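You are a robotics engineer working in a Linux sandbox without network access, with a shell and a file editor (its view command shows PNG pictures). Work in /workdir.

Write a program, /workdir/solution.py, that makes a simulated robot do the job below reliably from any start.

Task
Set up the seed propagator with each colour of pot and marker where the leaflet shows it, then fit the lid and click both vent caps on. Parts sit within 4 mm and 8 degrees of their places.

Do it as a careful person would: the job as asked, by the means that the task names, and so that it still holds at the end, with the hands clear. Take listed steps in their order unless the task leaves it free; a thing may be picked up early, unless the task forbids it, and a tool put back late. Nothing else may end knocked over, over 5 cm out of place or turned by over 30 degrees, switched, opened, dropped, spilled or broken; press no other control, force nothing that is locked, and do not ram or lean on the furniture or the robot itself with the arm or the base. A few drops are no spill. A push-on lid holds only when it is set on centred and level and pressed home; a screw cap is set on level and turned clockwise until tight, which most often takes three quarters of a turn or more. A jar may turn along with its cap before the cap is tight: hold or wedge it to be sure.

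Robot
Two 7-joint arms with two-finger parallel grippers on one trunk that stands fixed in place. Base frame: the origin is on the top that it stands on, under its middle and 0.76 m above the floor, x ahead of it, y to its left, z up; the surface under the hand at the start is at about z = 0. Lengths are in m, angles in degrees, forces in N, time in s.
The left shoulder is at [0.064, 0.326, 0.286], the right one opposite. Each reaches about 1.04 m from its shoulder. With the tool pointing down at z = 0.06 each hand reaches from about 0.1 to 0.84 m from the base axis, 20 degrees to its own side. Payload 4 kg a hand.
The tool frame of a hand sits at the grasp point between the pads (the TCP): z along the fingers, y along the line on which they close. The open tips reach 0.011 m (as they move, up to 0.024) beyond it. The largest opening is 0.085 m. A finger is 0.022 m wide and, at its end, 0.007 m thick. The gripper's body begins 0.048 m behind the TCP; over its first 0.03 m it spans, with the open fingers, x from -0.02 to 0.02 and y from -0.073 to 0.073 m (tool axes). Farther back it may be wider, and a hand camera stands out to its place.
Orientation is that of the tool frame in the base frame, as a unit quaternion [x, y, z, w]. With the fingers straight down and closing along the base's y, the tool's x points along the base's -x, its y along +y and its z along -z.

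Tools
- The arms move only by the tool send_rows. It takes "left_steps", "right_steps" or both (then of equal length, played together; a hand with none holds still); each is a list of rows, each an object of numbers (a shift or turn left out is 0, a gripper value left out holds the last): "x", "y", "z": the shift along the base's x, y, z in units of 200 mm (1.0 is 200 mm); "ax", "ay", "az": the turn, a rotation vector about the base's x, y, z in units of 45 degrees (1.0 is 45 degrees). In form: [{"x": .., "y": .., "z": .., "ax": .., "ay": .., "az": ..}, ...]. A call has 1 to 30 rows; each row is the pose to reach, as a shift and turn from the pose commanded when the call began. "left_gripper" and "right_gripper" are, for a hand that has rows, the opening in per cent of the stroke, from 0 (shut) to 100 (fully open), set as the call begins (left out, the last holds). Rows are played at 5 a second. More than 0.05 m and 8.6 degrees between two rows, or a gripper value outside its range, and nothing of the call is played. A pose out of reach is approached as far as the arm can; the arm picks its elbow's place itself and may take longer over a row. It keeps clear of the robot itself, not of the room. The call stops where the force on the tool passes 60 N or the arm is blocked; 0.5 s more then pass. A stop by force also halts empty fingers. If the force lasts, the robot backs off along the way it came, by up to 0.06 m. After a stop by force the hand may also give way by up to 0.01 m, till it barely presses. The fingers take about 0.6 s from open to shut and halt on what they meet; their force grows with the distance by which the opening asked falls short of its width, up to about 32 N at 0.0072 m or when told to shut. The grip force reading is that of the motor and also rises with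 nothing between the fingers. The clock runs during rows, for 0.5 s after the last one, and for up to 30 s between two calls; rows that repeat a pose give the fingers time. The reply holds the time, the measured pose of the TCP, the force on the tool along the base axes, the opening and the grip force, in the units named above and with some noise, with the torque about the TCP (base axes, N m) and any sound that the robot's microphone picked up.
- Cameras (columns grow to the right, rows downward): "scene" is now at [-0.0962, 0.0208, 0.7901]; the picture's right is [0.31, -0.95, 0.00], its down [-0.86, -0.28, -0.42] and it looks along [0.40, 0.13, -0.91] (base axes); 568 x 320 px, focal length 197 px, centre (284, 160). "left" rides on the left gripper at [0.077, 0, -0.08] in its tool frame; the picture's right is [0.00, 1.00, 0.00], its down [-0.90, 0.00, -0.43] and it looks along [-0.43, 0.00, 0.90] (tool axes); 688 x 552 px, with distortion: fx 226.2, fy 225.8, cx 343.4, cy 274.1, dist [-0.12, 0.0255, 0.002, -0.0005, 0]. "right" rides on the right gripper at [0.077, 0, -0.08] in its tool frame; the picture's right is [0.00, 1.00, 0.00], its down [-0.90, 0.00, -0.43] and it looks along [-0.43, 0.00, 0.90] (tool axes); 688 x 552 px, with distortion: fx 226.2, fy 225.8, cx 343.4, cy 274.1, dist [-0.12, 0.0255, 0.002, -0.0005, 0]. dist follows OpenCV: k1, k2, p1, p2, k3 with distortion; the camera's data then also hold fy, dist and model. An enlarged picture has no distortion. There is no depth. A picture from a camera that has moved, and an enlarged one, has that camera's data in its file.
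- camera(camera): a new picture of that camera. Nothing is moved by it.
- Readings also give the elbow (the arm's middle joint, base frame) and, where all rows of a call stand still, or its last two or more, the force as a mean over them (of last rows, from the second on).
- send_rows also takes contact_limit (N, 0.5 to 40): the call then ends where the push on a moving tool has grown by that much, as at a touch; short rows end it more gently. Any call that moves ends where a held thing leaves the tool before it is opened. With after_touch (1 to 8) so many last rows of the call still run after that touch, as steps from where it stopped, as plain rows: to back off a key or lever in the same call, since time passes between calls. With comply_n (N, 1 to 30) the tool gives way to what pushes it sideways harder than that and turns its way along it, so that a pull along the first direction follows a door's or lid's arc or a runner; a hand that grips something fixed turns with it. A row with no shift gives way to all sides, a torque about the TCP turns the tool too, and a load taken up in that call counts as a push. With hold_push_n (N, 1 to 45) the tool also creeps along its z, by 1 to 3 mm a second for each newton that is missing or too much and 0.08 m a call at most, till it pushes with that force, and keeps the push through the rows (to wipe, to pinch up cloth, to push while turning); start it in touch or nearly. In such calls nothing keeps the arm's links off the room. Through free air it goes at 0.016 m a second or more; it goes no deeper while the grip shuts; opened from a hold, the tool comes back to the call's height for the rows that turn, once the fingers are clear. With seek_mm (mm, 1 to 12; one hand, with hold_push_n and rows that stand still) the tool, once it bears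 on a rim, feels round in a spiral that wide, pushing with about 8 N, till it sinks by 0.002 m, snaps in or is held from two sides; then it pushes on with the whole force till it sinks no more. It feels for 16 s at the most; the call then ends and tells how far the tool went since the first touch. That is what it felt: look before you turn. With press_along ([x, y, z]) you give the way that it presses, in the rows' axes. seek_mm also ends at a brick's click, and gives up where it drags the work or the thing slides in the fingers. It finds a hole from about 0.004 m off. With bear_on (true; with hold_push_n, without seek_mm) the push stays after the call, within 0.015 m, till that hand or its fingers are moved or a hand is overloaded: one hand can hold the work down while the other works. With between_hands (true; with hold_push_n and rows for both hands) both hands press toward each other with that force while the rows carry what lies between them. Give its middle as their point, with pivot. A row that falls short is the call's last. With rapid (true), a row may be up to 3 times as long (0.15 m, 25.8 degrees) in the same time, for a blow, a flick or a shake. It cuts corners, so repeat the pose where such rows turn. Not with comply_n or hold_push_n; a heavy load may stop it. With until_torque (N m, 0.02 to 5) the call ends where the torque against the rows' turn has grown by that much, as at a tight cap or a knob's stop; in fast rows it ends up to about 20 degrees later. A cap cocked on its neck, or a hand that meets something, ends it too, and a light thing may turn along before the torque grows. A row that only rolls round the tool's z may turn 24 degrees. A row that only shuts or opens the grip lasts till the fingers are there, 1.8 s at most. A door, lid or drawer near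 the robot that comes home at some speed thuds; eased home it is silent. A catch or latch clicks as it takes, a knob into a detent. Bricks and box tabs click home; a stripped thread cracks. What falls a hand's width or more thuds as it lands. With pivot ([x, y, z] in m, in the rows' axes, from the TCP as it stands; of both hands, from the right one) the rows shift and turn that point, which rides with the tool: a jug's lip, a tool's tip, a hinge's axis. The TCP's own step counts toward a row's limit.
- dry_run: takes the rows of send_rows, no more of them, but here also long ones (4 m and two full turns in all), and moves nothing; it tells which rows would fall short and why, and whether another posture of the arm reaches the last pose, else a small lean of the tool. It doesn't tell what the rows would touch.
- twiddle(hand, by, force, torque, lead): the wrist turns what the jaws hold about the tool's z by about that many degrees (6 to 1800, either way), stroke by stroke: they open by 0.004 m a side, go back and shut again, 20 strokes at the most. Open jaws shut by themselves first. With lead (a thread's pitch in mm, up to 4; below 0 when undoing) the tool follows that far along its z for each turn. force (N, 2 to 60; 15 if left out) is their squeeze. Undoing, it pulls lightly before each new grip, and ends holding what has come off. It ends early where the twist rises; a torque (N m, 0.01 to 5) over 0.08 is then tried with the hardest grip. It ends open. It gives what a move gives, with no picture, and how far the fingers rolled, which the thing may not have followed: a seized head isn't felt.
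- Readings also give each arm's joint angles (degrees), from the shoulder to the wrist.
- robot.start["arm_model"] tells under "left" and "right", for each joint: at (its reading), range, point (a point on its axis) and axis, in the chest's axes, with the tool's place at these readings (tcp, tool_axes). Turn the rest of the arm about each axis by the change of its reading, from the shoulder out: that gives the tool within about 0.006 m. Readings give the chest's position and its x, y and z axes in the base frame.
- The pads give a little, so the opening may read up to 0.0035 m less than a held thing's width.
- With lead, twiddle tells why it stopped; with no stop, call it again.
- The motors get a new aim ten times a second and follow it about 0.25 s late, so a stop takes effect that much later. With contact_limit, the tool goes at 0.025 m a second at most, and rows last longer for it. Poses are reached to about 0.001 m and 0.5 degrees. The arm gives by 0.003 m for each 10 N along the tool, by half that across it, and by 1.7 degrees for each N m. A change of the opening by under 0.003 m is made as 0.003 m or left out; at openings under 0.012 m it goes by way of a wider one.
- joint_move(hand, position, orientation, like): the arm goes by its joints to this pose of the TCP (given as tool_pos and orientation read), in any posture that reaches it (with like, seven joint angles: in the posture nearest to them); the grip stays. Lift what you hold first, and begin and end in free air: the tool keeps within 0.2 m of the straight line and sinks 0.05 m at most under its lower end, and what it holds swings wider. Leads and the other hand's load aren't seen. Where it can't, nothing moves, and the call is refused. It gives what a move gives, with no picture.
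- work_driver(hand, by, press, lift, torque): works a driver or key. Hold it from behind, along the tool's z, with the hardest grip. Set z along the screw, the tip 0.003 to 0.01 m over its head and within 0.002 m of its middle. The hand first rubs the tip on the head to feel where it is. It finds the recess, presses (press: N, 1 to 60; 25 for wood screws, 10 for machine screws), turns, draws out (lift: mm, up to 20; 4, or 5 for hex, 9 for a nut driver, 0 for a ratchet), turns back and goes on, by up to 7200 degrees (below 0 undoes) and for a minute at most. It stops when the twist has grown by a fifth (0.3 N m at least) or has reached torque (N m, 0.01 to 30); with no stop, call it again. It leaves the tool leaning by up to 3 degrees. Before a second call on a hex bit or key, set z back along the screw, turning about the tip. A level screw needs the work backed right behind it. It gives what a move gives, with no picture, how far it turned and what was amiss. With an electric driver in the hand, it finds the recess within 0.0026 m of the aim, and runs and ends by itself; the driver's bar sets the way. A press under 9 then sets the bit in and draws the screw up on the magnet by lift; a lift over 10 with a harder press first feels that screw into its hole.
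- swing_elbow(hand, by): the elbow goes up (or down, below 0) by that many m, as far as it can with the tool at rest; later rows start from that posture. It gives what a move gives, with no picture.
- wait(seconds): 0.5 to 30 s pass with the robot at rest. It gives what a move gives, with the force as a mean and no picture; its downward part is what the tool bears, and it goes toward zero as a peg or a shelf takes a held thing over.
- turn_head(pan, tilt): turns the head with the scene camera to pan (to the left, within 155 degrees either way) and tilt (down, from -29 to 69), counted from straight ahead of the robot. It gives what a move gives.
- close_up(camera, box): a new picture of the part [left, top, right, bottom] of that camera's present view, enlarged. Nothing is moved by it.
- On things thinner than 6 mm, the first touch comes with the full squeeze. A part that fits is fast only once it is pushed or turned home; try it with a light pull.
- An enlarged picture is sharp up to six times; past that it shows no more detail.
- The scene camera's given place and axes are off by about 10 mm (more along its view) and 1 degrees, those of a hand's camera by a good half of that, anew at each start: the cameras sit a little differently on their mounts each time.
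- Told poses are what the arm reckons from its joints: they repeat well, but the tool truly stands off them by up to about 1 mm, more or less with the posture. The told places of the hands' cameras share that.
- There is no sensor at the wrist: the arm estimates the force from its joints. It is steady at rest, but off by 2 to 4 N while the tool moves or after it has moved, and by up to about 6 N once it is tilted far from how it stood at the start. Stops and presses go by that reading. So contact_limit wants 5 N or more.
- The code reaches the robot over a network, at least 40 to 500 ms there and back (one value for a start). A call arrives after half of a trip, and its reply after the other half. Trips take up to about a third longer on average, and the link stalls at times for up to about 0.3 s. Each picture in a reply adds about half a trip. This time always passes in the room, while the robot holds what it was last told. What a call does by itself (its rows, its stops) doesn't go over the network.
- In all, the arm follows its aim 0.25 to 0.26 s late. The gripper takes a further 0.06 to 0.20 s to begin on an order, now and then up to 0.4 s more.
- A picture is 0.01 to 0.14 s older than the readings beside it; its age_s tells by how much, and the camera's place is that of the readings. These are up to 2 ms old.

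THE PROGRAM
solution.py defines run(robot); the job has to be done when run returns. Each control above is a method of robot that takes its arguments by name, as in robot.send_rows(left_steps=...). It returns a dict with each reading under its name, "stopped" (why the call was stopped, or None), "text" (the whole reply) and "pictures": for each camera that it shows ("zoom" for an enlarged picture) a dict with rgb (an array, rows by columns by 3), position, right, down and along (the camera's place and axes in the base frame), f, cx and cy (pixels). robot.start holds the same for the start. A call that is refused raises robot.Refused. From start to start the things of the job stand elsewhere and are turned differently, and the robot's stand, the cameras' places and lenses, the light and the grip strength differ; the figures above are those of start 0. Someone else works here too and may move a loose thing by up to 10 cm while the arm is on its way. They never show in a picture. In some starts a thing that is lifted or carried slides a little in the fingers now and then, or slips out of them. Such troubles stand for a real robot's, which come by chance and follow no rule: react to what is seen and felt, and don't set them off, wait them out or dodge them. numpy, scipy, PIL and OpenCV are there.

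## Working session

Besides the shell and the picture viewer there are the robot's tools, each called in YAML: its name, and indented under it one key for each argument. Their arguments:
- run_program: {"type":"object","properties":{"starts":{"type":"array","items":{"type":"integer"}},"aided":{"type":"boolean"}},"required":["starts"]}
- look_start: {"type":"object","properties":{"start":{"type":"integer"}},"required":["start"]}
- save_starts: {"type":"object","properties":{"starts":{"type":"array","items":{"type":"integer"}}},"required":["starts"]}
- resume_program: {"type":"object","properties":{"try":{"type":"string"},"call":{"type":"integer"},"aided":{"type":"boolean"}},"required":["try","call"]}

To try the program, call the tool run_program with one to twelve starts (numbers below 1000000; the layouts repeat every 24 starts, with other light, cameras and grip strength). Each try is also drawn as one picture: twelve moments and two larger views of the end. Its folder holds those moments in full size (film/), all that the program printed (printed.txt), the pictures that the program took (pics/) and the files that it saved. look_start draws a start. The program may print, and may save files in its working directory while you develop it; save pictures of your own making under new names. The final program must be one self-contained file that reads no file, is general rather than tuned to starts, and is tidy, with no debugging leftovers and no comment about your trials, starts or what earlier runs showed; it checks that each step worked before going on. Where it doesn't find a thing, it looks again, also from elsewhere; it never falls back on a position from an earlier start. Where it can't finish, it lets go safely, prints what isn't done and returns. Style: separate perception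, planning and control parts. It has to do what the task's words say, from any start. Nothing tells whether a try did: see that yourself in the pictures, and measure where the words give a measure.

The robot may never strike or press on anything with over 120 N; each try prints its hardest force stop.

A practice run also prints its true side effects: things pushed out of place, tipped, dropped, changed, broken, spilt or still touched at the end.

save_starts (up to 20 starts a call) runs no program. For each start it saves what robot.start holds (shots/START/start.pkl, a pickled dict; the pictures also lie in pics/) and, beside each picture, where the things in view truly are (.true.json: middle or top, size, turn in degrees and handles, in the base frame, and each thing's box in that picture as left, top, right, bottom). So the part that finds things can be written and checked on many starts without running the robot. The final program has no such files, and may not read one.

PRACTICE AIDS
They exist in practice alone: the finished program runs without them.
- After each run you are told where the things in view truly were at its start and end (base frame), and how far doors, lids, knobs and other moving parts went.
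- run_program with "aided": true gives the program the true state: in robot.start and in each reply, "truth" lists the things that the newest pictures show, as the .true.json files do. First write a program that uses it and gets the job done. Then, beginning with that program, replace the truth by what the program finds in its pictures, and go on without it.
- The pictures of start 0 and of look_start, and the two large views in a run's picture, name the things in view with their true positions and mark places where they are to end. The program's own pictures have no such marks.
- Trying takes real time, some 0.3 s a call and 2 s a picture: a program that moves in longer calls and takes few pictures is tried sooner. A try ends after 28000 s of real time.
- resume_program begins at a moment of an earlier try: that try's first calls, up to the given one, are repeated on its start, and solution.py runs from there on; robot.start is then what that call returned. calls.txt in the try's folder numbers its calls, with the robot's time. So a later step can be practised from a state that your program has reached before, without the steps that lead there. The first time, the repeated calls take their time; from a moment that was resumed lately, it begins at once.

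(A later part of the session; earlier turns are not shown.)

```bash
cd /workdir; cat src/g_planning.py src/h_control.py
```

```text
# ======================================================================================
# Planning
# ======================================================================================

BACK_OFF = 0.075    # the height from which the hand looks at a thing and goes straight down
TRANSIT = 0.012     # room to spare on the way from place to place
PUT_GAP = 4.5 * MM  # between each pad and a thing that has been let go
CAMERA_AT = np.array([0.077, 0, -0.08])

Grasp = namedtuple("Grasp", "cost arm hold tool posture")


class Chain:
    """The joints of one arm. Angles are in radians, and every method takes a stack of postures or poses."""

    def __init__(self, model, chest):
        self.points, self.axes = move(chest, model["point"]), unit(model["axis"]) @ chest[:3, :3].T
        self.tool = chest @ pose(Rotation.from_matrix(np.transpose(model["tool_axes"])).as_matrix(), model["tcp"])
        self.at, (self.low, self.high) = np.radians(model["at"]), np.radians(model["range"]).T
        self.upper, self.fore = np.linalg.norm(self.points[[3, 5]] - self.points[[1, 3]], axis=1)
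        self.hand = np.linalg.norm(self.tool[:3, 3] - self.points[5])
        self.shoulder = np.r_[self.points[0, :2], self.points[1, 2]]

    def forward(self, joints):
        """The tool's pose, and a point on each joint's axis and that axis."""
        frames, points, axes = np.tile(np.eye(4), (len(joints), 1, 1)), [], []
        for point, axis, angles in zip(self.points, self.axes, (joints - self.at).T):
            points.append(frames[:, :3, :3] @ point + frames[:, :3, 3])
            axes.append(frames[:, :3, :3] @ axis)
            step = np.tile(np.eye(4), (len(joints), 1, 1))
            step[:, :3, :3] = Rotation.from_rotvec(angles[:, None] * axis).as_matrix()
            step[:, :3, 3] = point - step[:, :3, :3] @ point
            frames = frames @ step
        return frames @ self.tool, np.stack(points, axis=1), np.stack(axes, axis=1)

    def guess(self, frames):
        """Postures with the elbow up that nearly reach the poses."""
        reach = frames[:, :3, 3] - self.hand * frames[:, :3, 2] - self.shoulder
        span = np.clip(np.linalg.norm(reach, axis=1), 0.2, self.upper + self.fore - 0.01)
        joints = np.zeros((len(frames), 7))
        joints[:, 0] = np.sign(self.axes[0, 2]) * np.arctan2(reach[:, 1], reach[:, 0])
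        joints[:, 1] = angle_between(reach, Z) - np.arccos((self.upper ** 2 + span ** 2 - self.fore ** 2) / (2 * self.upper * span))
        joints[:, 3] = np.arccos((span ** 2 - self.upper ** 2 - self.fore ** 2) / (2 * self.upper * self.fore))
        tools, _, axes = self.forward(joints)
        basis = np.stack([np.cross(axes[:, 5], axes[:, 4]), axes[:, 5], axes[:, 4]], axis=2)
        rest = basis.transpose(0, 2, 1) @ frames[:, :3, :3] @ tools[:, :3, :3].transpose(0, 2, 1) @ basis
        roll = np.arctan2(rest[:, 1, 2], rest[:, 0, 2])
        flip = np.abs(roll) > 110 * DEG
        joints[:, 4] = roll + np.pi * flip
        joints[:, 5] = np.arccos(np.clip(rest[:, 2, 2], -1, 1)) * np.where(flip, -1, 1)
        joints[:, 6] = np.sign(dots(axes[:, 4], axes[:, 6])) * np.arctan2(rest[:, 2, 1], -rest[:, 2, 0]) + np.pi * flip
        return (joints + np.pi) % (2 * np.pi) - np.pi

    def solve(self, frames, seeds=None):
        """The postures next to the seeds that reach the poses with the upper arm's roll kept, and which do."""
        joints = self.guess(frames) if seeds is None else np.array(np.broadcast_to(seeds, (len(frames), 7)))
        for _ in range(12):
            tools, points, axes = self.forward(joints)
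            turns = Rotation.from_matrix(frames[:, :3, :3] @ tools[:, :3, :3].transpose(0, 2, 1)).as_rotvec()
            miss = np.c_[frames[:, :3, 3] - tools[:, :3, 3], 0.3 * turns]
            effect = np.concatenate([np.cross(axes, tools[:, None, :3, 3] - points), 0.3 * axes], axis=2)
            effect[:, 2] = 0
            step = (effect @ np.linalg.solve(effect.transpose(0, 2, 1) @ effect + 1e-5 * np.eye(6), miss[..., None]))[..., 0]
            joints += step / np.maximum(np.abs(step).max(axis=1, keepdims=True) / 0.4, 1)
        within = (joints > self.low + 2 * DEG) & (joints < self.high - 2 * DEG)
        return joints, (np.abs(miss).max(axis=1) < 1e-4) & within.all(axis=1)

    def strain(self, joints):
        """A cost for postures near a joint's limit or with the elbow or wrist nearly straight."""
        spare = np.minimum(joints - self.low, self.high - joints)
        spare = np.c_[spare, np.abs(joints[:, 5]) - 8 * DEG, joints[:, 3] - 15 * DEG]
        return 40 * (np.maximum(1 - spare / (14 * DEG), 0) ** 2).sum(axis=1)


@lru_cache(maxsize=64)
def hand_probes(*openings):
    """Points on the hand with the fingers at each of these openings, and the room that each point needs."""
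    groups = [(HOUSING + [CAMERA_CASE], 0.035, 0.01), (knuckles(max(openings)), 0.02, 0.004)]
    groups += [(pads(opening), 0.008, MM) for opening in openings]
    points = [np.concatenate([block.surface(spacing) for block in blocks]) for blocks, spacing, _ in groups]
    return np.concatenate(points), np.concatenate([np.full(len(part), group[2]) for part, group in zip(points, groups)])


def clearances(chain, joints, bodies, openings, load=None, ample=0.04):
    """The room to spare between an arm, with the points of its load, and each body; the last row is to itself."""
    tools, points, _ = chain.forward(joints)
    probes, needs = hand_probes(*np.round(openings, 3))
    if load is not None:
        probes, needs = np.r_[probes, load], np.r_[needs, np.full(len(load), 2 * MM)]
    middle = (probes.min(axis=0) + probes.max(axis=0)) / 2
    reach = np.max(np.linalg.norm(probes - middle, axis=1) + needs)
    probes, middles = move(tools, probes), move(tools, middle[None])[:, 0]
    corners = [points[:, 1], points[:, 3], points[:, 5], tools[:, :3, 3] - 0.2 * tools[:, :3, 2]]
    links = np.concatenate([np.linspace(a, b, 7, axis=1)[:, 1:] for a, b in zip(corners, corners[1:])], axis=1)
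    rooms = []
    for body in bodies:
        room = (body.distance(links, exact_within=0.11) - np.repeat([0.065, 0.06, 0.055], 6)).min(axis=1)
        near = body.distance(middles, exact_within=0) < reach + ample
        if near.any():
            room[near] = np.minimum(room[near], (body.distance(probes[near], exact_within=ample) - needs).min(axis=1))
        rooms.append(room)
    own = [distance_to_line(probes[:, ::3], points[:, None, 1], end) for end in (points[:, None, 3], chain.shoulder * (1, 1, 0))]
    return np.minimum(rooms + [(np.minimum(*own) - needs[::3]).min(axis=1) - 0.055], ample)


def grow_trees(ends, draw, clear, stride=20 * DEG):
    """A path between two postures, found by growing a tree from each toward random postures; or None."""
    trees = [[[end]] for end in ends]

    def nearest(tree, posture):
        return tree[np.argmin(np.linalg.norm(np.array([branch[-1] for branch in tree]) - posture, axis=1))]

    for side in [0, 1] * 500:
        aim = draw()
        branch = nearest(trees[side], aim)
        tip = branch[-1] + stride * unit(aim - branch[-1])
        if clear(branch[-1], tip):
            trees[side].append(branch + [tip])
            other = nearest(trees[1 - side], tip)
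            if clear(tip, other[-1]):
                return (branch + [tip] + other[::-1])[::1 - 2 * side]
    return None


def straightened(path, clear):
    """The path without its start and without the postures that can be passed by."""
    kept = [0]
    while kept[-1] < len(path) - 1:
        ahead = range(len(path) - 1, kept[-1] + 1, -1)
        kept.append(next((index for index in ahead if clear(path[kept[-1]], path[index])), kept[-1] + 1))
    return [path[index] for index in kept[1:]]


def rise_to_carry(shape, frame):
    """How far to lift a thing so that it passes over the pots, and the lid over the markers too."""
    return max((0.115 if shape is LID else 0.09) - move(frame, shape.corners)[:, 2].min(), 0.04)


class Planner:
    """Chooses holds, places, camera views and the ways between them. It moves nothing."""

    def __init__(self, bench, arms):
        self.bench, self.arms = bench, arms
        self.chance, self.doubt = np.random.default_rng(0), 0
        self.homes = {arm: arm.chain.solve((shift(0.36, arm.chain.shoulder[1], 0.3) @ turn(Z, np.pi) @ DOWN)[None])[0][0] for arm in arms}

    def home(self, arm, roll=None):
        """A posture with the hand high above the bench in front of its own shoulder."""
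        return np.r_[self.homes[arm][:6], np.clip(arm.joints[6], -2, 2) if roll is None else roll]

    def whim(self, count):
        """Random extra costs that grow with the doubt, so that a step that failed is tried in another way."""
        return self.chance.uniform(0, 12 * self.doubt, count)

    @property
    def gap(self):
        """The gap between each pad and a thing before it is taken. It narrows with the doubt, to fit tight places."""
        return max(7 - 2 * self.doubt, 3) * MM

    def obstacles(self, arm, without=(), now=False):
        """What is in an arm's way, now or once the other arm, if its hand is empty, has gone home."""
        other = next(other for other in self.arms if other is not arm)
        posture = other.joints if now or other.load else self.home(other)
        return self.bench.room() + self.bench.bodies([*without, arm.load]) + other.bodies(posture)

    def airspace(self, arm, now=False):
        """The obstacles for a hand that is on its way or looks about."""
        return self.obstacles(arm, now=now) + [Body("low air", np.eye(4), [Block((-1, -2, -1), (2, 2, self.bench.unsafe_below))])]

    def route(self, arm, goal):
        """Postures to go through, one after the other, that take the arm to the goal clear of everything."""
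        ends, bodies = np.array([arm.joints, goal]), self.airspace(arm, now=True)
        load = None if arm.load is None else move(arm.load.local, arm.load.shape.surface)
        need = np.minimum(clearances(arm.chain, ends, bodies, [arm.opening], load).min(axis=1) - 3 * MM, TRANSIT)

        def clear(*path):
            samples = [np.linspace(a, b, int(np.abs(b - a).max() / (2.5 * DEG)) + 3) for a, b in zip(path, path[1:])]
            return np.all(clearances(arm.chain, np.concatenate(samples), bodies, [arm.opening], load).min(axis=1) >= need)

        if clear(*ends):
            return [goal]
        for rise in (0.03, 0.06, 0.1, 0.15):
            joints, reached = arm.chain.solve(raised(arm.chain.forward(ends)[0], rise), ends)
            for detour in (joints[:1], joints[1:], joints) if reached.all() else ():
                if clear(ends[0], *detour, goal):
                    return [*detour, goal]
        corners = np.array([*ends, self.home(arm, goal[6])])
        spread = np.array([30, 20, 0, 25, 40, 30, 50]) * DEG
        limits = (np.maximum(corners.min(axis=0) - spread, arm.chain.low + 3 * DEG),
                  np.minimum(corners.max(axis=0) + spread, arm.chain.high - 3 * DEG))
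        path = grow_trees(ends, lambda: self.chance.uniform(*limits), clear)
        if path is None:
            raise Trouble(f"no clear way for the {arm.side} arm")
        return straightened(path, clear)

    def rate(self, arm, frames, openings, bodies, rise):
        """The cost of working at each tool pose, coming from above and leaving upward by so much.

        Returns the costs, endless where it cannot be done, and the postures when backed off and when raised.
        """
        costs = np.where((frames[:, 2, 2] < -0.2) & (np.abs(frames[:, 2, 1]) < 0.55), 0.3 * (np.pi - tilt_of(frames)) / DEG, np.inf)
        tight, strain, postures = np.full(len(frames), 0.015), np.zeros(len(frames)), [arm.chain.guess(frames)]
        flat = np.array([body.name == "top" or body.name.startswith("board") for body in bodies] + [False])
        for station in (frames, backed(frames, BACK_OFF / 3), backed(frames, BACK_OFF), raised(frames, rise)):
            live = np.flatnonzero(np.isfinite(costs))
            postures.append(postures[-1].copy())
            if len(live):
                postures[-1][live], reached = arm.chain.solve(station[live], postures[-2][live])
                steady = np.abs(postures[-1] - postures[1])[live].max(axis=1) < 45 * DEG
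                costs[live[~(reached & steady)]] = np.inf
                live = live[reached & steady]
            if len(live):
                room = clearances(arm.chain, postures[-1][live], bodies, openings)
                costs[live[room.min(axis=0) <= 0]] = np.inf
                tight[live] = np.minimum(tight[live], room[~flat].min(axis=0))
                strain[live] = np.maximum(strain[live], arm.chain.strain(postures[-1][live]))
        travel = np.abs(postures[1] - arm.joints).max(axis=1) / DEG
        return costs + 60 * (1 - tight / 0.015) ** 2 + strain + 0.04 * travel + self.whim(len(costs)), postures[3], postures[4]

    def _holds(self, arm, thing, frame, taking=True, extra=()):
        """The costs of every hold of a thing at this pose, by hold and by turn, with the tool's poses and postures."""
        shape, bodies = thing.shape, self.obstacles(arm, [thing]) + list(extra)
        tools = np.array([frame @ np.array(shape.turns) @ hold.frame for hold in shape.holds])
        widths, count = np.array([hold.width for hold in shape.holds]), len(shape.turns)
        costs, postures = np.zeros((len(widths), count)), np.zeros((len(widths), count, 7))
        for width in set(widths):
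            openings = [width, width + 2 * (self.gap if taking else PUT_GAP)]
            rated = self.rate(arm, tools[widths == width].reshape(-1, 4, 4), openings, bodies, rise_to_carry(shape, frame))
            costs[widths == width], postures[widths == width] = rated[0].reshape(-1, count), rated[1].reshape(-1, count, 7)
        upright = taking and abs(frame[2, 1]) < 0.8
        return costs + [[np.inf if hold.grazing and upright else hold.cost] for hold in shape.holds], tools, postures

    def grasp(self, thing, start, goal, extra=()):
        """The best way, if any, to take a thing at one pose such that the same hand can put it at another."""
        options = []
        for arm in self.arms:
            costs, tools, postures = self._holds(arm, thing, start, True, extra)
            if np.isfinite(costs).any():
                costs += self._holds(arm, thing, goal, False, extra)[0].min(axis=1, keepdims=True)
                best = np.unravel_index(np.argmin(costs), costs.shape)
                options.append(Grasp(costs[best], arm, thing.shape.holds[best[0]], tools[best], postures[best]))
        return min((option for option in options if np.isfinite(option.cost)), key=lambda option: option.cost, default=None)

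    def delivery(self, arm, seat):
        """The seat with the held thing turned as suits the arm best, and the posture above it; or None."""
        shape = arm.load.shape
        costs, _, postures = self.rate(arm, seat.frame @ np.array(shape.turns) @ inverse(arm.load.local),
                                       [arm.opening, arm.opening + 2 * PUT_GAP], self.obstacles(arm), rise_to_carry(shape, seat.frame))
        best = np.argmin(costs)
        return (Seat(seat.host, seat.local @ shape.turns[best], seat.entry), postures[best]) if np.isfinite(costs[best]) else None

    def poke(self, arm, thing):
        """The tool's pose with the shut finger tips on a thing's top, and the posture above it."""
        tools = shift(*thing.middle[:2], thing.corners[:, 2].max() + tip_reach(0)) @ np.array(spins(12)) @ DOWN
        costs, postures, _ = self.rate(arm, tools, [0], self.obstacles(arm, [thing]), 0.04)
        if not np.isfinite(costs).any():
            raise Trouble(f"the {thing.name} cannot be reached from above")
        return tools[np.argmin(costs)], postures[np.argmin(costs)]

    def free_places(self, thing):
        """Points just above the bare top or a board, as poses, the roomiest and nearest first."""
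        spots = np.array([(x, y, 0) for x in np.arange(0.1, 0.55, 0.02) for y in np.arange(-0.44, 0.6, 0.02)])
        radius = max(np.linalg.norm(move(stand, thing.shape.corners)[:, :2], axis=1).max() for stand in thing.shape.stands)
        room, level = np.full(len(spots), 0.1), np.ones(len(spots), bool)
        for board in (board for board in self.bench.boards if board.frame is not None):
            beyond = (np.abs(move(inverse(board.frame), spots)) - BOARD.corners.max(axis=0))[:, :2].max(axis=1)
            spots[beyond < 0, 2] = BOARD_TOP
            level &= np.abs(beyond) > radius + 5 * MM
        for body in self.bench.room()[:1] + self.bench.bodies([thing, *self.bench.boards]):
            room = np.minimum(room, body.distance(spots + 0.02 * Z) - radius)
        level &= (spots[:, 1] < self.bench.ends[1] - 0.1) & (room > 0.015)
        merit = np.where(level, room - 0.1 * np.linalg.norm(spots - thing.middle, axis=1), -np.inf)
        while np.isfinite(merit).any():
            spot = spots[np.argmax(merit)]
            merit[np.linalg.norm(spots - spot, axis=1) < 0.06] = -np.inf
            yield shift(*spot + 2 * MM * Z)

    def can_bring(self, thing, seat):
        if thing.carrier in self.arms:
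            return self.delivery(thing.carrier, seat) is not None
        return self.grasp(thing, thing.frame, seat.frame) is not None

    def stopover(self, thing, goal, extra=()):
        """A free place, with a way to lie there, from which a thing gets to its goal in one or two more moves; or None."""
        def holds(frame, taking=True, bodies=extra):
            return np.array([self._holds(arm, thing, frame, taking, bodies)[0].min(axis=1) for arm in self.arms])

        held, last = thing.carrier in self.arms, holds(goal, taking=False)
        first = None if held else holds(thing.frame, bodies=())
        spots, stops = list(itertools.islice(self.free_places(thing), 18)), []
        rounds = [[Seat(None, spot @ thing.shape.stands[0]) for spot in spots[start:start + 6]] for start in (0, 6, 12)]
        rounds += [[Seat(None, spot @ stand) for stand in thing.shape.stands[1:]] for spot in spots[:9]]
        for places in rounds if held or np.isfinite(first).any() else ():
            for place in places:
                there = holds(place.frame)
                reached = (0 if self.delivery(thing.carrier, place) else np.inf) if held else np.min(first + there)
                stops.append((place, there, reached, np.min(there + last)))
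            ways = [(reached + onward, place) for place, _, reached, onward in stops]
            ways += [(reached + np.min(there + later) + onward + 100, place)
                     for place, there, reached, _ in stops for _, later, _, onward in stops]
            cost, place = min(ways, key=lambda way: way[0], default=(np.inf, None))
            if np.isfinite(cost):
                return place
        return None

    def drop_off(self, arm):
        """The posture above a free place where the held thing can be put down, if need be turned as it is; or None."""
        shape = arm.load.shape
        spots = list(itertools.islice(self.free_places(arm.load), 9))
        stands = shape.stands + [shape.resting(spin @ pose(arm.load.frame[:3, :3])) for spin in spins(4)]
        plans = (self.delivery(arm, Seat(None, spot @ stand)) for stand in stands for spot in spots)
        return next((plan[1] for plan in plans if plan), None)

    def lookouts(self, near=()):
        """Points to look at, each with a way to look: round the given points first, then all over the bench."""
        for point, way in itertools.product(near, compass(3)):
            yield point * (1, 1, 0), unit(0.5 * way - Z)
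        for way, x, y in itertools.product(compass(4)[[0, 2, 1, 3]], (0.3, 0.14, 0.47), (0.33, 0, -0.33)):
            yield np.array([x, y, 0]), unit(0.45 * way - Z)

    def view(self, arms, points, distance, wishes, without=()):
        """An arm and a posture from which its camera sees the points, looking about along one of the wished ways."""
        target, options = np.mean(points, axis=0), []
        tools = np.array([spin @ turn(Y, -lean) @ DOWN for lean in leans(60) for spin in spins(18)])
        rays = tools[:, :3, :3] @ unit((-0.15, 0, 1))
        tools[:, :3, 3] = target - distance * rays - tools[:, :3, :3] @ CAMERA_AT
        off = angle_between(rays[:, None], np.atleast_2d(wishes)).min(axis=1) / DEG
        tools, rays, off = tools[off < 50], rays[off < 50], off[off < 50]
        for arm in arms:
            joints, possible = arm.chain.solve(tools)
            if not possible.any():
                continue
            joints, count = joints[possible], possible.sum()
            room = clearances(arm.chain, joints, self.airspace(arm), [arm.opening]).min(axis=0)
            eyes = np.repeat(target - distance * rays[possible], len(points), axis=0)
            hidden = np.any([body.cuts(np.tile(points, (count, 1)), eyes, shrink=MM)
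                             for body in self.obstacles(arm, without) + arm.bodies()[:1]], axis=0).reshape(count, -1)
            costs = (off[possible] + 100 * hidden.mean(axis=1) + arm.chain.strain(joints) + 30 * (1 - room / 0.04) ** 2
                     + 0.05 * np.abs(joints - arm.joints).max(axis=1) / DEG + self.whim(count))
            options += [(cost, arm, posture) for cost, spare, posture in zip(costs, room, joints) if spare > TRANSIT]
        if not options:
            raise Trouble("there is no place to look from")
        return min(options, key=lambda option: option[0])[1:]


# ======================================================================================
# Control
# ======================================================================================

class Machine:
    """The robot's controls; each reply updates what is known of both arms, and the sounds heard so far."""

    def __init__(self, robot):
        self.robot, self.heard = robot, []
        chest = pose(np.transpose(robot.start["chest axes"]), robot.start["chest position"])
        self.arms = [Arm(self, side, Chain(robot.start["arm_model"][side], chest)) for side in ("left", "right")]
        for arm in self.arms:
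            arm.note(robot.start)

    def call(self, control, **arguments):
        try:
            reply = getattr(self.robot, control)(**arguments)
        except self.robot.Refused as refusal:
            raise Trouble(f"{control} was refused: {refusal}") from refusal
        self.heard.append(str(reply.get("heard")))
        for arm in self.arms:
            arm.note(reply)
        for arm in self.arms:
            arm.mind_load()
        return reply


class Arm:
    """One arm: its readings (frame is the tool's pose), the thing that it holds, and its plain moves."""

    def __init__(self, machine, side, chain):
        self.machine, self.side, self.chain = machine, side, chain
        self.frame = self.joints = self.opening = self.load = self.hold = None

    def note(self, reply):
        if f"{self.side}_tool_pos" in reply:
            self.frame = pose(Rotation.from_quat(reply[f"{self.side}_orientation"]).as_matrix(), reply[f"{self.side}_tool_pos"])
            self.joints = np.radians(reply[f"{self.side}_joint angles"])
            self.opening = np.clip(reply[f"{self.side}_grip_width"], 0, WIDEST)

    def mind_load(self):
        if self.load is not None and self.opening < 0.88 * self.hold.width - MM:
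            thing, self.load = self.load, None
            thing.ride_on(None)
            thing.lost = True
            raise Trouble(f"the {thing.name} is not between the fingers")

    def bodies(self, joints=None):
        """The column, the links and the hand, now or in a given posture; the camera's case comes last."""
        tools, points, _ = self.chain.forward((self.joints if joints is None else joints)[None])
        tool = self.frame if joints is None else tools[0]
        corners = [self.chain.shoulder * (1, 1, 0), *points[0, [1, 3, 5]], move(tool, -0.22 * Z)]
        links = [rod(f"{self.side} arm", a, b, 0.052) for a, b in zip(corners, corners[1:])]
        return links + [Body(f"{self.side} hand", tool, solids)
                        for solids in (pads(self.opening) + knuckles(self.opening) + HOUSING, [CAMERA_CASE])]

    def _send(self, twists, **options):
        scale = np.repeat([0.2, 45 * DEG], 3)
        rows = [dict(zip(("x", "y", "z", "ax", "ay", "az"), (twist / scale).tolist())) for twist in twists]
        return self.machine.call("send_rows", **{f"{self.side}_steps": rows}, **options)

    def slide(self, target, step=0.025, **options):
        """Goes straight to a pose, so far with each row. Returns why it stopped short, or None."""
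        twist = np.r_[target[:3, 3] - self.frame[:3, 3], to_twist(target @ inverse(self.frame))[3:]]
        count = int(np.clip(max(np.linalg.norm(twist[:3]) / step, np.linalg.norm(twist[3:]) / (5 * DEG)) + 1, 1, 29))
        return self._send([twist * min(row / count, 1) for row in range(1, count + 2)], **options)["stopped"]

    def grip(self, opening):
        self._send([np.zeros(6)] * 2, **{f"{self.side}_gripper": float(np.clip(100 * opening / WIDEST, 0, 100))})

    def seize(self, thing, hold):
        """Shuts the fingers on a thing and makes sure that they stand as wide as it is."""
        self.grip(hold.width - 12 * MM)
        if self.opening > hold.width + 3 * MM:
            raise Trouble(f"the fingers do not close on the {thing.name}")
        self.load, self.hold = thing, hold
        thing.ride_on(self)
        self.mind_load()

    def release(self):
        thing, self.load = self.load, None
        thing.ride_on(None)
        self.grip(self.hold.width + 2 * PUT_GAP)

    def push(self, force, rows=8, **options):
        """Presses straight down with so many newtons."""
        self._send([np.zeros(6)] * rows, hold_push_n=force, press_along=[0, 0, -1], **options)

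    def follow(self, route):
        """Goes through these postures, by legs short enough for the arm to take them as they were planned."""
        for posture in route:
            legs = int(np.max(np.abs(posture - self.joints) / (np.array([60, 40, 60, 40, 60, 60, 100]) * DEG))) + 1
            if np.abs(posture - self.joints).max() < 0.2 * DEG:
                continue
            for joints in np.linspace(self.joints, posture, legs + 1)[1:]:
                tool = self.chain.forward(joints[None])[0][0]
                reply = self.machine.call("joint_move", hand=self.side, position=tool[:3, 3].tolist(),
                                          orientation=Rotation.from_matrix(tool[:3, :3]).as_quat().tolist(),
                                          like=np.degrees(joints).tolist())
                if reply["stopped"]:
                    raise Trouble(f"the {self.side} arm stopped on its way: {reply['stopped']}")
```

```bash
cd /workdir; cat src/i_job.py; cat dev/trace.py dev/replay.py dev/show.py dev/logs.sh
```

```text
# ======================================================================================
# The job
# ======================================================================================

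ATTEMPTS = 6            # at a step, before it is put off or given up
TOUCH = 8               # N, the push at which a hand on its way in has met something
SEATING = 10            # N, enough to seat a loose fit
GRIP_HOLDS = 22         # N, the hardest push under which a part stays put between the fingers
IN_PLACE = (3 * MM, 6 * DEG)


class Job:
    """The steps of the work. Each makes sure of its effect and raises Trouble if that is missing."""

    def __init__(self, robot):
        self.machine, self.bench = Machine(robot), Bench()
        self.arms = self.machine.arms
        self.planner, self.eyes = Planner(self.bench, self.arms), Eyes(self.machine, self.bench)
        self.seats = {}

    # ----- Getting about

    def park(self, arm):
        home = self.planner.home(arm)
        if np.abs(home - arm.joints).max() > 2 * DEG:
            arm.follow(self.planner.route(arm, home))

    def go(self, arm, posture):
        for other in self.arms:
            if other is not arm and other.load is None:
                self.park(other)
        arm.follow(self.planner.route(arm, posture))

    def look_at(self, points, distance, wishes, without=(), arms=None):
        """Brings an empty hand's camera to where it sees the points, and returns its arm."""
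        arms = arms or [arm for arm in self.arms if arm.load is None]
        arm, posture = self.planner.view(arms, points, distance, wishes, without)
        self.go(arm, posture)
        return arm

    def insist(self, step, *arguments):
        """Repeats a step, each time from how things then stand, until it reports that it is done."""
        self.planner.doubt = 0
        for _ in range(ATTEMPTS):
            try:
                if step(*arguments):
                    return
            except Trouble as trouble:
                print(f"Trying again: {trouble}.")
                self.planner.doubt += 1
        raise Trouble("a step failed again and again")

    # ----- Finding things

    def scan(self, point, way, things):
        """Looks for those of the things that are lost from one lookout, and returns the picture taken there."""
        arm = self.look_at([point], 0.36, way, things)
        picture = self.eyes.wide(arm)
        lost = [thing for thing in self.bench.things if thing in things and thing.lost]
        found = [self.eyes.spot(thing, arm, picture) for thing in lost]
        for index, thing in enumerate(lost):
            if thing.lost and any(found[index:]):
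                self.eyes.spot(thing, arm, picture)
        return picture

    def hunt(self, things, skip=0):
        """Looks from one lookout after another, but for the first few, until none of the things is lost."""
        lost = [thing for thing in things if thing.lost]
        for arm in self.arms:
            if lost and arm.load is not None:
                self.park(arm)
        lookouts = self.planner.lookouts([thing.middle for thing in lost if thing.frame is not None])
        for point, way in itertools.islice(lookouts, skip, None):
            if any(thing.lost for thing in lost):
                with contextlib.suppress(Trouble):
                    self.scan(point, way, lost)
        if any(thing.lost for thing in lost):
            raise Trouble("not found: " + ", ".join(thing.name for thing in lost if thing.lost))

    def calibrate(self, arm):
        base, pictures = self.bench.base, []
        self.hunt([base])
        for way in compass(4):
            self.look_at(base.corners[:8], 0.3, unit(0.6 * way - Z), [base], [arm])
            pictures.append(self.eyes.close(arm, base.corners))
        base.lost = not self.eyes.calibrate(arm, pictures)
        return not base.lost

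    def survey(self):
        """Finds the bench's ends and all that stands on it."""
        bench = self.bench
        pictures = [self.scan(point, way, bench.things) for point, way in itertools.islice(self.planner.lookouts(), 3)]
        left = bench_end(pictures[0], bench.bodies())
        bench.ends = (left - BENCH_LENGTH, left)
        self.hunt([bench.leaflet, *bench.parts], skip=3)
        bench.holders = [Body("holder", marker.frame, [HOLDER]) for marker in bench.markers.values()]
        bench.unsafe_below = 0.075
        return True

    def read_leaflet(self):
        leaflet = self.bench.leaflet
        self.hunt([leaflet])
        for aside in (0, 0.5, -0.5):
            way = unit(leaflet.frame[:3, :3] @ (aside, 1, 0))
            pots, markers = self.eyes.read_leaflet(self.look_at(move(leaflet.frame, PANELS), 0.3, way, [leaflet]))
            if pots and markers:
                self.seats = self.bench.seats(pots, markers)
                return True
        leaflet.lost = True
        raise Trouble("the leaflet cannot be read")

    # ----- Moving one part

    def take(self, thing, seat):
        """Picks a thing up such that it can be put on the seat."""
        planned = thing.frame
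        grasp = self.planner.grasp(thing, planned, seat.frame)
        arm, opening = grasp.arm, grasp.hold.width + 2 * self.planner.gap
        self.go(arm, grasp.posture)
        arm.grip(opening)
        if not (self.eyes.check(thing, arm) and within(thing.shape, thing.frame, planned, 5 * MM, 6 * DEG)):
            raise Trouble(f"the {thing.name} is not where it was")
        tool, planned = motion(thing.shape, planned, thing.frame) @ grasp.tool, thing.frame
        arm.slide(backed(tool, BACK_OFF))
        try:
            if arm.slide(tool, contact_limit=TOUCH):
                thing.lost = True
                raise Trouble(f"the fingers met something on the way to the {thing.name}")
            if not (self.eyes.check(thing, arm, 4 * MM) and within(thing.shape, thing.frame, planned, 4 * MM, 6 * DEG)):
                raise Trouble(f"the {thing.name} has moved")
            if grasp.hold.grazing:
                arm.slide(raised(tool, -10 * MM), step=2.5 * MM, contact_limit=TOUCH)
                arm.slide(raised(arm.frame, (tip_reach(opening) - tip_reach(grasp.hold.width)) * tool[2, 2]))
            arm.seize(thing, grasp.hold)
        except Trouble:
            arm.grip(opening)
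            arm.slide(backed(arm.frame, BACK_OFF))
            raise
        arm.slide(raised(arm.frame, rise_to_carry(thing.shape, thing.frame)))

    def gauge(self, arm, host):
        """Measures the held thing and its host. The lid hides the base from its own hand, so the other one looks."""
        thing = arm.load
        thing.local = self.eyes.held(arm, [self.eyes.close(arm, thing.corners)])
        if host is None:
            return
        if thing.shape is LID:
            observer = self.look_at(move(host.frame, host.shape.surface), 0.36, unit(compass(8)[1::2] - 0.6 * Z), [host])
            self.eyes.locate(host, [self.eyes.anchored(observer, thing, host)])
            self.park(observer)
        else:
            self.eyes.check(host, arm)
        if host.lost:
            raise Trouble(f"the {host.name} is not where it was")

    def line_up(self, arm, seat):
        """Brings the held thing to just above its seat, and returns that seat as the thing is turned for it."""
        thing = arm.load
        for _ in range(4):
            plan = self.planner.delivery(arm, seat)
            if plan is None:
                raise Trouble(f"the {thing.name} cannot be put there as it is held")
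            turned, planned = plan[0], plan[0].frame @ inverse(thing.local)
            self.go(arm, plan[1])
            self.gauge(arm, seat.host)
            tool = turned.frame @ inverse(thing.local)
            change = to_twist(inverse(planned) @ tool)
            if np.linalg.norm(change[:3]) > 6 * MM or np.linalg.norm(change[3:]) > 5 * DEG:
                continue
            arm.slide(raised(tool, arm.frame[2, 3] - tool[2, 3]))
            stopped = arm.slide(raised(tool, seat.entry + 5 * MM), contact_limit=TOUCH)
            again = self.eyes.held(arm, [self.eyes.close(arm, thing.corners)])
            if not stopped and within(thing.shape, again, thing.local, 1.5 * MM, 1.5 * DEG):
                arm.slide(raised(tool, seat.entry + 4 * MM))
                return turned
            thing.local = again
            arm.slide(raised(arm.frame, rise_to_carry(thing.shape, thing.frame)))
        raise Trouble(f"the {thing.name} does not stay lined up with its place")

    def lower(self, arm, seat):
        """Sets the held thing down into its seat, feeling for the way in if it does not sink by itself."""
        thing = arm.load
        arm.slide(raised(seat.frame, -3 * MM) @ inverse(thing.local), step=3 * MM, contact_limit=TOUCH)
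        arm.push(SEATING)
        if thing.frame[2, 3] - seat.frame[2, 3] > 0.75 * seat.entry > 0:
            arm.push(SEATING, seek_mm=4)
        if thing.shape in (CAP, LID) and seat.host is not None and thing.frame[2, 3] - seat.frame[2, 3] < 0.75 * seat.entry:
            arm.push(GRIP_HOLDS)
        if thing.frame[2, 3] - seat.frame[2, 3] > max(0.4 * seat.entry, 4 * MM) and thing.shape is not CAP:
            arm.slide(raised(arm.frame, rise_to_carry(thing.shape, thing.frame)))
            raise Trouble(f"the {thing.name} does not go down into its place")

    def press_home(self, arm, cap, clicked):
        """Presses on a cap that sits on its neck with the shut fingers, harder each time, until it clicks."""
        arm.grip(0)
        tool, posture = self.planner.poke(arm, cap)
        self.go(arm, posture)
        arm.slide(raised(tool, -2 * MM), contact_limit=TOUCH)
        for force in (28, 36, 45):
            if not clicked():
                arm.push(force, rows=12)
        arm.slide(backed(arm.frame, BACK_OFF))

    def put(self, arm, seat):
        """Puts the held thing on a seat, lets go and looks whether it sits there."""
        thing = arm.load
        seat = self.line_up(arm, seat)
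        self.machine.heard.clear()
        self.lower(arm, seat)
        arm.release()
        arm.slide(backed(arm.frame, BACK_OFF))
        thing.frame = raised(seat.frame, (thing.frame[2, 3] - seat.frame[2, 3]) * (thing.shape is CAP or seat.host is None))
        if not self.eyes.check(thing, arm, 5 * MM):
            raise Trouble(f"the {thing.name} is not where it was put")
        if seat.host is None:
            return

        def clicked():
            return any("snap" in sound or "click" in sound for sound in self.machine.heard)

        if thing.shape is CAP and not clicked() and within(CAP, thing.frame, seat.frame, 9 * MM, 10 * DEG):
            self.press_home(arm, thing, clicked)
            thing.frame = seat.frame
            self.eyes.check(thing, arm, 5 * MM)
        if thing.lost or not within(thing.shape, thing.frame, seat.frame, *IN_PLACE) or (thing.shape is CAP and not clicked()):
            raise Trouble(f"the {thing.name} does not sit right")
        thing.ride_on(seat.host)

    def bring(self, thing, seat):
        if thing.carrier not in self.arms:
            self.take(thing, seat)
        self.put(thing.carrier, seat)

    def stopover(self, thing, goal, extra=()):
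        place = self.planner.stopover(thing, goal, extra)
        if place is None:
            thing.lost = thing.carrier is None
            raise Trouble(f"there is no way to get hold of the {thing.name} for its place")
        return place

    def install(self, thing):
        """Takes a part to its seat or, where no one hold serves for that, to a place from which one does."""
        seat = self.seats[thing]
        self.hunt([seat.host, thing])
        if thing.carrier is not seat.host:
            self.bring(thing, seat if self.planner.can_bring(thing, seat) else self.stopover(thing, seat.frame))
        return thing.carrier is seat.host

    def keep_in_reach(self, cap):
        """Moves a cap that the fitted lid would keep the hands from."""
        lid = self.bench.lid
        fitted = self.seats[lid].frame
        goal, later = fitted @ self.seats[cap].local, [lid.body(fitted)]
        self.hunt([cap])
        if cap.carrier is None and self.planner.grasp(cap, cap.frame, goal, later):
            return True
        self.bring(cap, self.stopover(cap, goal, later))
        return False

    # ----- The whole

    def inspect(self, things):
        """Looks at fitted parts from one side after another, and counts those not seen to sit right as loose again."""
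        base, doubtful = self.bench.base, list(things)
        for way in unit(np.array([(1, 0.4, -1), (-1, -0.4, -1.4), (0.6, -0.8, -1.2), (-0.6, 0.8, -1.2)])):
            if doubtful:
                points = np.concatenate([thing.corners for thing in doubtful])
                arm = self.look_at(points[::8], 0.27, way, self.bench.things)
                if self.bench.lid in things or self.eyes.check(base, arm):
                    doubtful = [thing for thing in doubtful if not self.sits_right(thing, arm)]
        for thing in doubtful:
            print(f"The {thing.name} does not sit right.")
            thing.ride_on(None)
        return not doubtful

    def sits_right(self, thing, arm):
        goal = self.seats[thing].frame
        thing.frame = goal
        return self.eyes.check(thing, arm, 5 * MM) and within(thing.shape, thing.frame, goal, *IN_PLACE)

    def complete(self, things):
        """Fits these parts in their order, putting off any that will not go, and has a look at the result."""
        for _ in range(3):
            for thing in things:
                try:
                    self.insist(self.install, thing)
                except Trouble:
                    print(f"Putting off the {thing.name}.")
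                    for arm in self.arms:
                        self.insist(self.set_down, arm)
            if all(thing.carrier is not None for thing in things) and self.inspect(things):
                return
        raise Trouble("not all parts could be fitted")

    def work(self):
        bench = self.bench
        for arm in self.arms:
            self.insist(self.calibrate, arm)
        self.insist(self.survey)
        self.insist(self.read_leaflet)
        self.complete([thing for thing in self.seats if thing.shape in (POT, MARKER)])
        for cap in bench.caps:
            self.insist(self.keep_in_reach, cap)
        self.insist(self.install, bench.lid)
        self.complete([bench.lid, *bench.caps])

    def set_down(self, arm):
        """Lowers what a hand still holds until it touches, at a free place if there is one, and lets go."""
        thing = arm.load
        if thing is not None:
            with contextlib.suppress(Trouble):
                posture = self.planner.drop_off(arm)
                if posture is not None:
                    self.go(arm, posture)
        if arm.load is not None:
            above = arm.frame
            arm.slide(raised(above, -2 * MM - thing.corners[:, 2].min()), contact_limit=TOUCH)
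            arm.release()
            thing.lost = True
            arm.slide(above)
        return True

    def finish(self):
        """Empties the hands, takes them away and tells what is left to do."""
        for arm in self.arms:
            with contextlib.suppress(Trouble):
                self.insist(self.set_down, arm)
            with contextlib.suppress(Trouble):
                self.park(arm)
        left = [thing.name for thing in self.bench.parts if thing not in self.seats or thing.carrier is not self.seats[thing].host]
        print("Not done: " + ", ".join(left) + "." if left else "Done: pots, markers, lid and both vent caps are fitted.")


def run(robot):
    job = Job(robot)
    try:
        job.work()
    except Trouble as trouble:
        print(f"Stopped: {trouble}.")
    job.finish()


# ---- dev tracing
import pickle as _pk, time as _t, copy as _copy
np.set_printoptions(precision=1, suppress=True, linewidth=200)
def yaw_of(T): return np.arctan2(T[1, 0], T[0, 0])
def tw(T): return to_twist(T) / np.repeat([MM, DEG], 3)
TRUTH = {}; _S = dict(clock=0, calls=0, t0=_t.time(), job=None, n=0)
MK = dict(kale='blue', pea='red', lettuce='yellow', leek='white')
_print = print
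LIMIT = 1500
class _Late(Exception): pass
_run = run
def run(robot):
    try: _run(robot)
    except _Late: print('TIME LIMIT')
def say(*a):
    with open('log.txt', 'a') as f: _print(f"[{_S['calls']} {_S['clock']:.0f}s {_t.time() - _S['t0']:.0f}r]", *a, file=f)
def print(*a):
    say('**', *a)
    if not a[0].startswith('Trying'): _print(*a)
def _eat(reply):
    tr = reply.get('truth')
    if tr:
        tr = tr['things'] if isinstance(tr, dict) else tr
        caps = [t for t in tr if t['name'] == 'vent cap']
        for t in tr:
            n = t['name']
            n = n.split()[0] + ' pot' if n.endswith('seed pot') else MK[n.split()[0]] + ' marker' if 'marker' in n else {'propagator base': 'base', 'propagator lid': 'lid', 'seed pot board': 'board 1', 'lid board': 'board 2'}.get(n, n)
            if n != 'vent cap':
                job = _S['job']
                if n in TRUTH and job and np.linalg.norm(np.subtract(t['centre'], TRUTH[n]['centre'])) > .004 and not any(a.load and a.load.name == n for a in job.arms):
                    say('  TRUTH moved', n, TRUTH[n]['centre'], '->', t['centre'], t.get('tilt'))
                TRUTH[n] = t
        if caps: TRUTH['caps'] = caps if len(caps) > 1 else caps + sorted(TRUTH.get('caps', []), key=lambda t: -np.linalg.norm(np.subtract(t['centre'], caps[0]['centre'])))[:1]
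def truth_of(th, frame=None):
    mid = move(th.frame if frame is None else frame, th.shape.middle)
    c = TRUTH.get('caps', []) if th.shape is CAP else [TRUTH[k] for k in ('board 1', 'board 2') if k in TRUTH] if th.shape is BOARD else [TRUTH[th.name]] if th.name in TRUTH else []
    return min(c, key=lambda t: np.linalg.norm(mid - t['centre']), default=None)
def err(th, frame=None):
    frame = th.frame if frame is None else frame
    if frame is None: return ''
    t = truth_of(th, frame)
    mid = move(frame, th.shape.middle)
    if not t: return f"at {mid / MM} tilt {tilt_of(frame) / DEG:.1f} yaw {yaw_of(frame) / DEG:.1f}"
    return f"err {(mid - t['centre']) / MM} tilt {tilt_of(frame) / DEG:.1f}/{t.get('tilt')}" + ('' if th.shape.round else f" yaw {yaw_of(frame) / DEG:.1f}/{t.get('yaw')}")
def _wrap(cls, name):
    def deco(f):
        orig = getattr(cls, name)
        setattr(cls, name, lambda self, *a, **k: f(orig, self, *a, **k))
    return deco
@_wrap(Job, '__init__')
def _(o, s, robot): o(s, robot); _S['job'] = s; _eat(robot.start)
@_wrap(Machine, '__init__')
def _(o, s, robot):
    class R:
        start, Refused = robot.start, robot.Refused
        def __getattr__(r, name):
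            def f(**k):
                reply = getattr(robot, name)(**k); _S['calls'] += 1; _S['clock'] = reply.get('clock', _S['clock']); _S['reply'] = reply; _eat(reply)
                if _S['clock'] > LIMIT: raise _Late()
                if reply.get('stopped') and 'as much as was asked' not in reply['stopped']: say('  STOP', name, reply['stopped'][:160])
                if reply.get('heard'): say('  HEARD', reply['heard'])
                return reply
            return f
    o(s, R())
@_wrap(Eyes, 'picture')
def _(o, s, arm, data):
    p = o(s, arm, data); p.number = _S['calls']
    d = {k: v for k, v in data.items() if k != 'rgb'}; d['png'] = cv2.imencode('.png', np.ascontiguousarray(data['rgb'][:, :, :3]))[1]
    _pk.dump(dict(data=d, side=arm.side, mount=s.mounts[arm], arms={a.side: (a.frame, a.joints, a.opening, a.load and a.load.name) for a in s.machine.arms},
                  things={t.name: (t.frame, t.lost) for t in s.bench.things}, holders=[h.frame for h in s.bench.holders], ends=s.bench.ends, truth=dict(TRUTH)), open(f"p{_S['calls']:04d}.pkl", 'wb'))
    return p
_last = {}
@_wrap(Eyes, 'fit')
def _(o, s, thing, *a, **k):
    f = o(s, thing, *a, **k); _last['best'] = max(_last.get('best', 0), f.quality); _last['f'] = f; _last['n'] = _last.get('n', 0) + 1
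    return f
@_wrap(Eyes, 'locate')
def _(o, s, thing, *a, **k):
    r = o(s, thing, *a, **k); say('  locate', thing.name, r, f"q{_last['f'].quality:.2f} t{_last['f'].tint:.2f} n{_last['f'].count}", err(thing, _last['f'].frame)); return r
@_wrap(Eyes, 'spot')
def _(o, s, thing, *a):
    c = _S['calls']; r = o(s, thing, *a)
    if not thing.lost or c != _S['calls']: say('  spot', thing.name, 'MISS' if thing.lost else err(thing), 'zooms', _S['calls'] - c)
    return r
@_wrap(Eyes, 'held')
def _(o, s, arm, pics):
    _last.clear(); local = arm.load.local
    try: r = o(s, arm, pics)
    except Trouble: say('  held FAILED', _last.get('best'), err(arm.load)); raise
    say('  held', f"q{_last['best']:.2f} t{_last['f'].tint:.2f} n{_last['f'].count} fits {_last['n']}", 'change', tw(inverse(local) @ r), err(arm.load, arm.frame @ r)); return r
@_wrap(Eyes, 'calibrate')
def _(o, s, arm, pics): r = o(s, arm, pics); say('calibrate', arm.side, r, tw(s.mounts[arm]), err(s.bench.base)); return r
@_wrap(Eyes, 'read_leaflet')
def _(o, s, arm): r = o(s, arm); say('leaflet', r, 'ends', s.bench.ends); return r
@_wrap(Job, 'scan')
def _(o, s, point, way, things): say('scan', point / MM, way, [t.name for t in things if t.lost][:4]); return o(s, point, way, things)
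@_wrap(Job, 'take')
def _(o, s, thing, seat): say('take', thing.name, 'to', seat.host and seat.host.name, seat.frame[:3, 3] / MM); return o(s, thing, seat)
@_wrap(Arm, 'seize')
def _(o, s, thing, hold):
    try: return o(s, thing, hold)
    finally: say('  seize', s.side, f"lean {hold.lean / DEG:.0f} tool tilt {180 - tilt_of(s.frame) / DEG:.0f} open {s.opening / MM:.1f} N {_S['reply'][s.side + '_finger_force']}")
@_wrap(Job, 'lower')
def _(o, s, arm, seat): _S['seat'] = seat; say('  near', tw(inverse(seat.frame) @ arm.load.frame)); return o(s, arm, seat)
@_wrap(Arm, 'push')
def _(o, s, force, **k):
    o(s, force, **k); say('  push', force, k or '', tw(inverse(_S['seat'].frame) @ s.load.frame) if s.load else s.frame[:3, 3] / MM, _S['reply'][s.side + '_ft_force'])
@_wrap(Job, 'put')
def _(o, s, arm, seat):
    t = arm.load; o(s, arm, seat); m = misfit(t.shape, t.frame, seat.frame); say('PLACED', t.name, f"{m[0] / MM:.1f} mm {m[1] / DEG:.1f} deg")
@_wrap(Job, 'inspect')
def _(o, s, things):
    r = o(s, things); say('INSPECT', r, [(round(m[0] / MM, 1), round(m[1] / DEG, 1)) for m in (np.array(misfit(t.shape, t.frame, s.seats[t].frame)).tolist() for t in things)]); return r
"""rebuild the job state and picture of a traced run"""
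import pickle,glob,cv2,numpy as np,os
from sol import *
import fake
np.set_printoptions(precision=1,suppress=True,linewidth=200)
def yaw_of(T): return np.arctan2(T[1, 0], T[0, 0])
def tw(T): return to_twist(T)/np.repeat([MM,DEG],3)
_jobs={}
def numbers(run): return sorted(int(f[-8:-4]) for f in glob.glob(f'/workdir/runs/{run}/p[0-9]*.pkl'))
def load(run,n):
    d=pickle.load(open(f'/workdir/runs/{run}/p{n:04d}.pkl','rb'))
    k=int(run.split('start')[1])%24
    if run not in _jobs:
        j=_jobs[run]=Job(fake.Stub(k))
        for a in j.arms:
            import json
            dd=json.load(open(f'/workdir/runs/{run}/pics/000_{a.side}.json'));dd['rgb']=cv2.imread(f'/workdir/runs/{run}/pics/000_{a.side}.png')[:,:,::-1]
            j.eyes.gains[a]=Picture(dd).white_balance()
    j=_jobs[run];b=j.bench;by={t.name:t for t in b.things}
    for t in b.things: t.carrier=None;t.local,t.lost=d['things'][t.name]
    for a in j.arms:
        a.frame,a.joints,a.opening,ld=d['arms'][a.side];a.load=by.get(ld)
        if a.load: a.load.ride_on(a);a.hold=Hold(a.opening,0,0)
    arm=[a for a in j.arms if a.side==d['side']][0];j.eyes.mounts[arm]=d['mount'];b.ends=d['ends'] if isinstance(d['ends'],tuple) else (d['ends']['right'],d['ends']['left'])
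    b.holders=[Body('holder',f,[HOLDER]) for f in d['holders']]
    data=dict(d['data']);data['rgb']=cv2.imdecode(data.pop('png'),1)
    j.by,j.truth,j.wide=by,d['truth'],data.get('dist') is not None
    return j,arm,j.eyes.picture(arm,data)
def true_frames(j,th):
    ts=j.truth.get('caps',[]) if th.shape is CAP else [j.truth[th.name]] if th.name in j.truth else []
    out=[]
    for t in ts:
        c=np.array(t['centre'])
        if th.shape is LEAFLET: out.append(shift(*c)@turn(Z,t['yaw']*DEG)@shift(0,-.026,0)@turn(X,-27*DEG)@shift(*-th.shape.middle))
        else: out.append(fake.true_frame(th,t))
    return out
def bgr(pic): return cv2.rotate((np.clip(pic.rgb[:,:,::-1],0,1)*255).astype(np.uint8),cv2.ROTATE_180)
def grey(m): return cv2.rotate(cv2.cvtColor((np.clip(m,0,1)*255).astype(np.uint8),cv2.COLOR_GRAY2BGR),cv2.ROTATE_180)
"""show.py run,n,name ... : overlay of the fit (green = matched, red = not) on stored pictures"""
import sys;sys.path.insert(0,'/workdir/dev')
from replay import *
from sheet import sheet
def marked(p,th,frame,screens,s=1.5):
    im=cv2.resize((np.clip(p.rgb[:,:,::-1],0,1)*255).astype(np.uint8),None,fx=s,fy=s,interpolation=cv2.INTER_CUBIC)
    o=contour(th.shape,frame,p,screens)
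    if len(o[0])>5:
        _,off,sharp,tint,pix=match(o,th.colour,frame,p,.8*MM);clear=sharp*(.6+.4*tint);pix=pix[0]
        good=(clear>.3)&(np.abs(off)<max(.45*MM/pix,1)+.3)
        for (u,v),k,c in zip(p.project(move(frame,o[0])),good,clear):
            cv2.circle(im,(int(((u+.5)*s-.5)*16),int(((v+.5)*s-.5)*16)),26,(0,255,0) if k else (255,0,255) if c>.3 else (0,0,255),-1,cv2.LINE_AA,4)
    return cv2.rotate(im,cv2.ROTATE_180)
if __name__=='__main__':
    ims=[]
    for run,n,name in [a.split(',') for a in sys.argv[1:]]:
        n=max(k for k in numbers(run) if k<=int(n));j,a,p=load(run,n);th=j.by[name];th.lost=False
        if th.frame is None: th.frame=true_frames(j,th)[0]
        f=j.eyes.resting(th,[p],th.frame,5*MM,2*MM) if th.carrier is None else j.eyes.fit(th,[p],th.frame,stiffness(3*MM,4*DEG),5*MM)
        print(run,n,name,round(f.quality,2),f.count,move(f.frame,th.shape.middle)/MM,tilt_of(f.frame)/DEG,j.truth.get(name,{}).get('centre'))
        ims.append(marked(p,th,f.frame,j.bench.bodies([o for o in j.bench.things if o is th or o.lost])))
    sheet(ims,'/tmp/a.png',min(len(ims),2 if len(ims)<5 else 3),800 if len(ims)<5 else 620)
#!/bin/bash
# logs.sh runprefix [maxlines]: troubles of each start
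for d in /workdir/runs/$1*; do echo "== $(basename $d) $(tail -1 $d/log.txt | cut -c1-22)"; grep "\*\*\|TRUTH\|STOP\|FAILED\|False\|DROP" $d/log.txt | sed 's/ [0-9]*r\]/]/; s/; the commanded pose.*//; s/Trying again: //' | cut -c1-${3:-150} | head -${2:-10}; done
```

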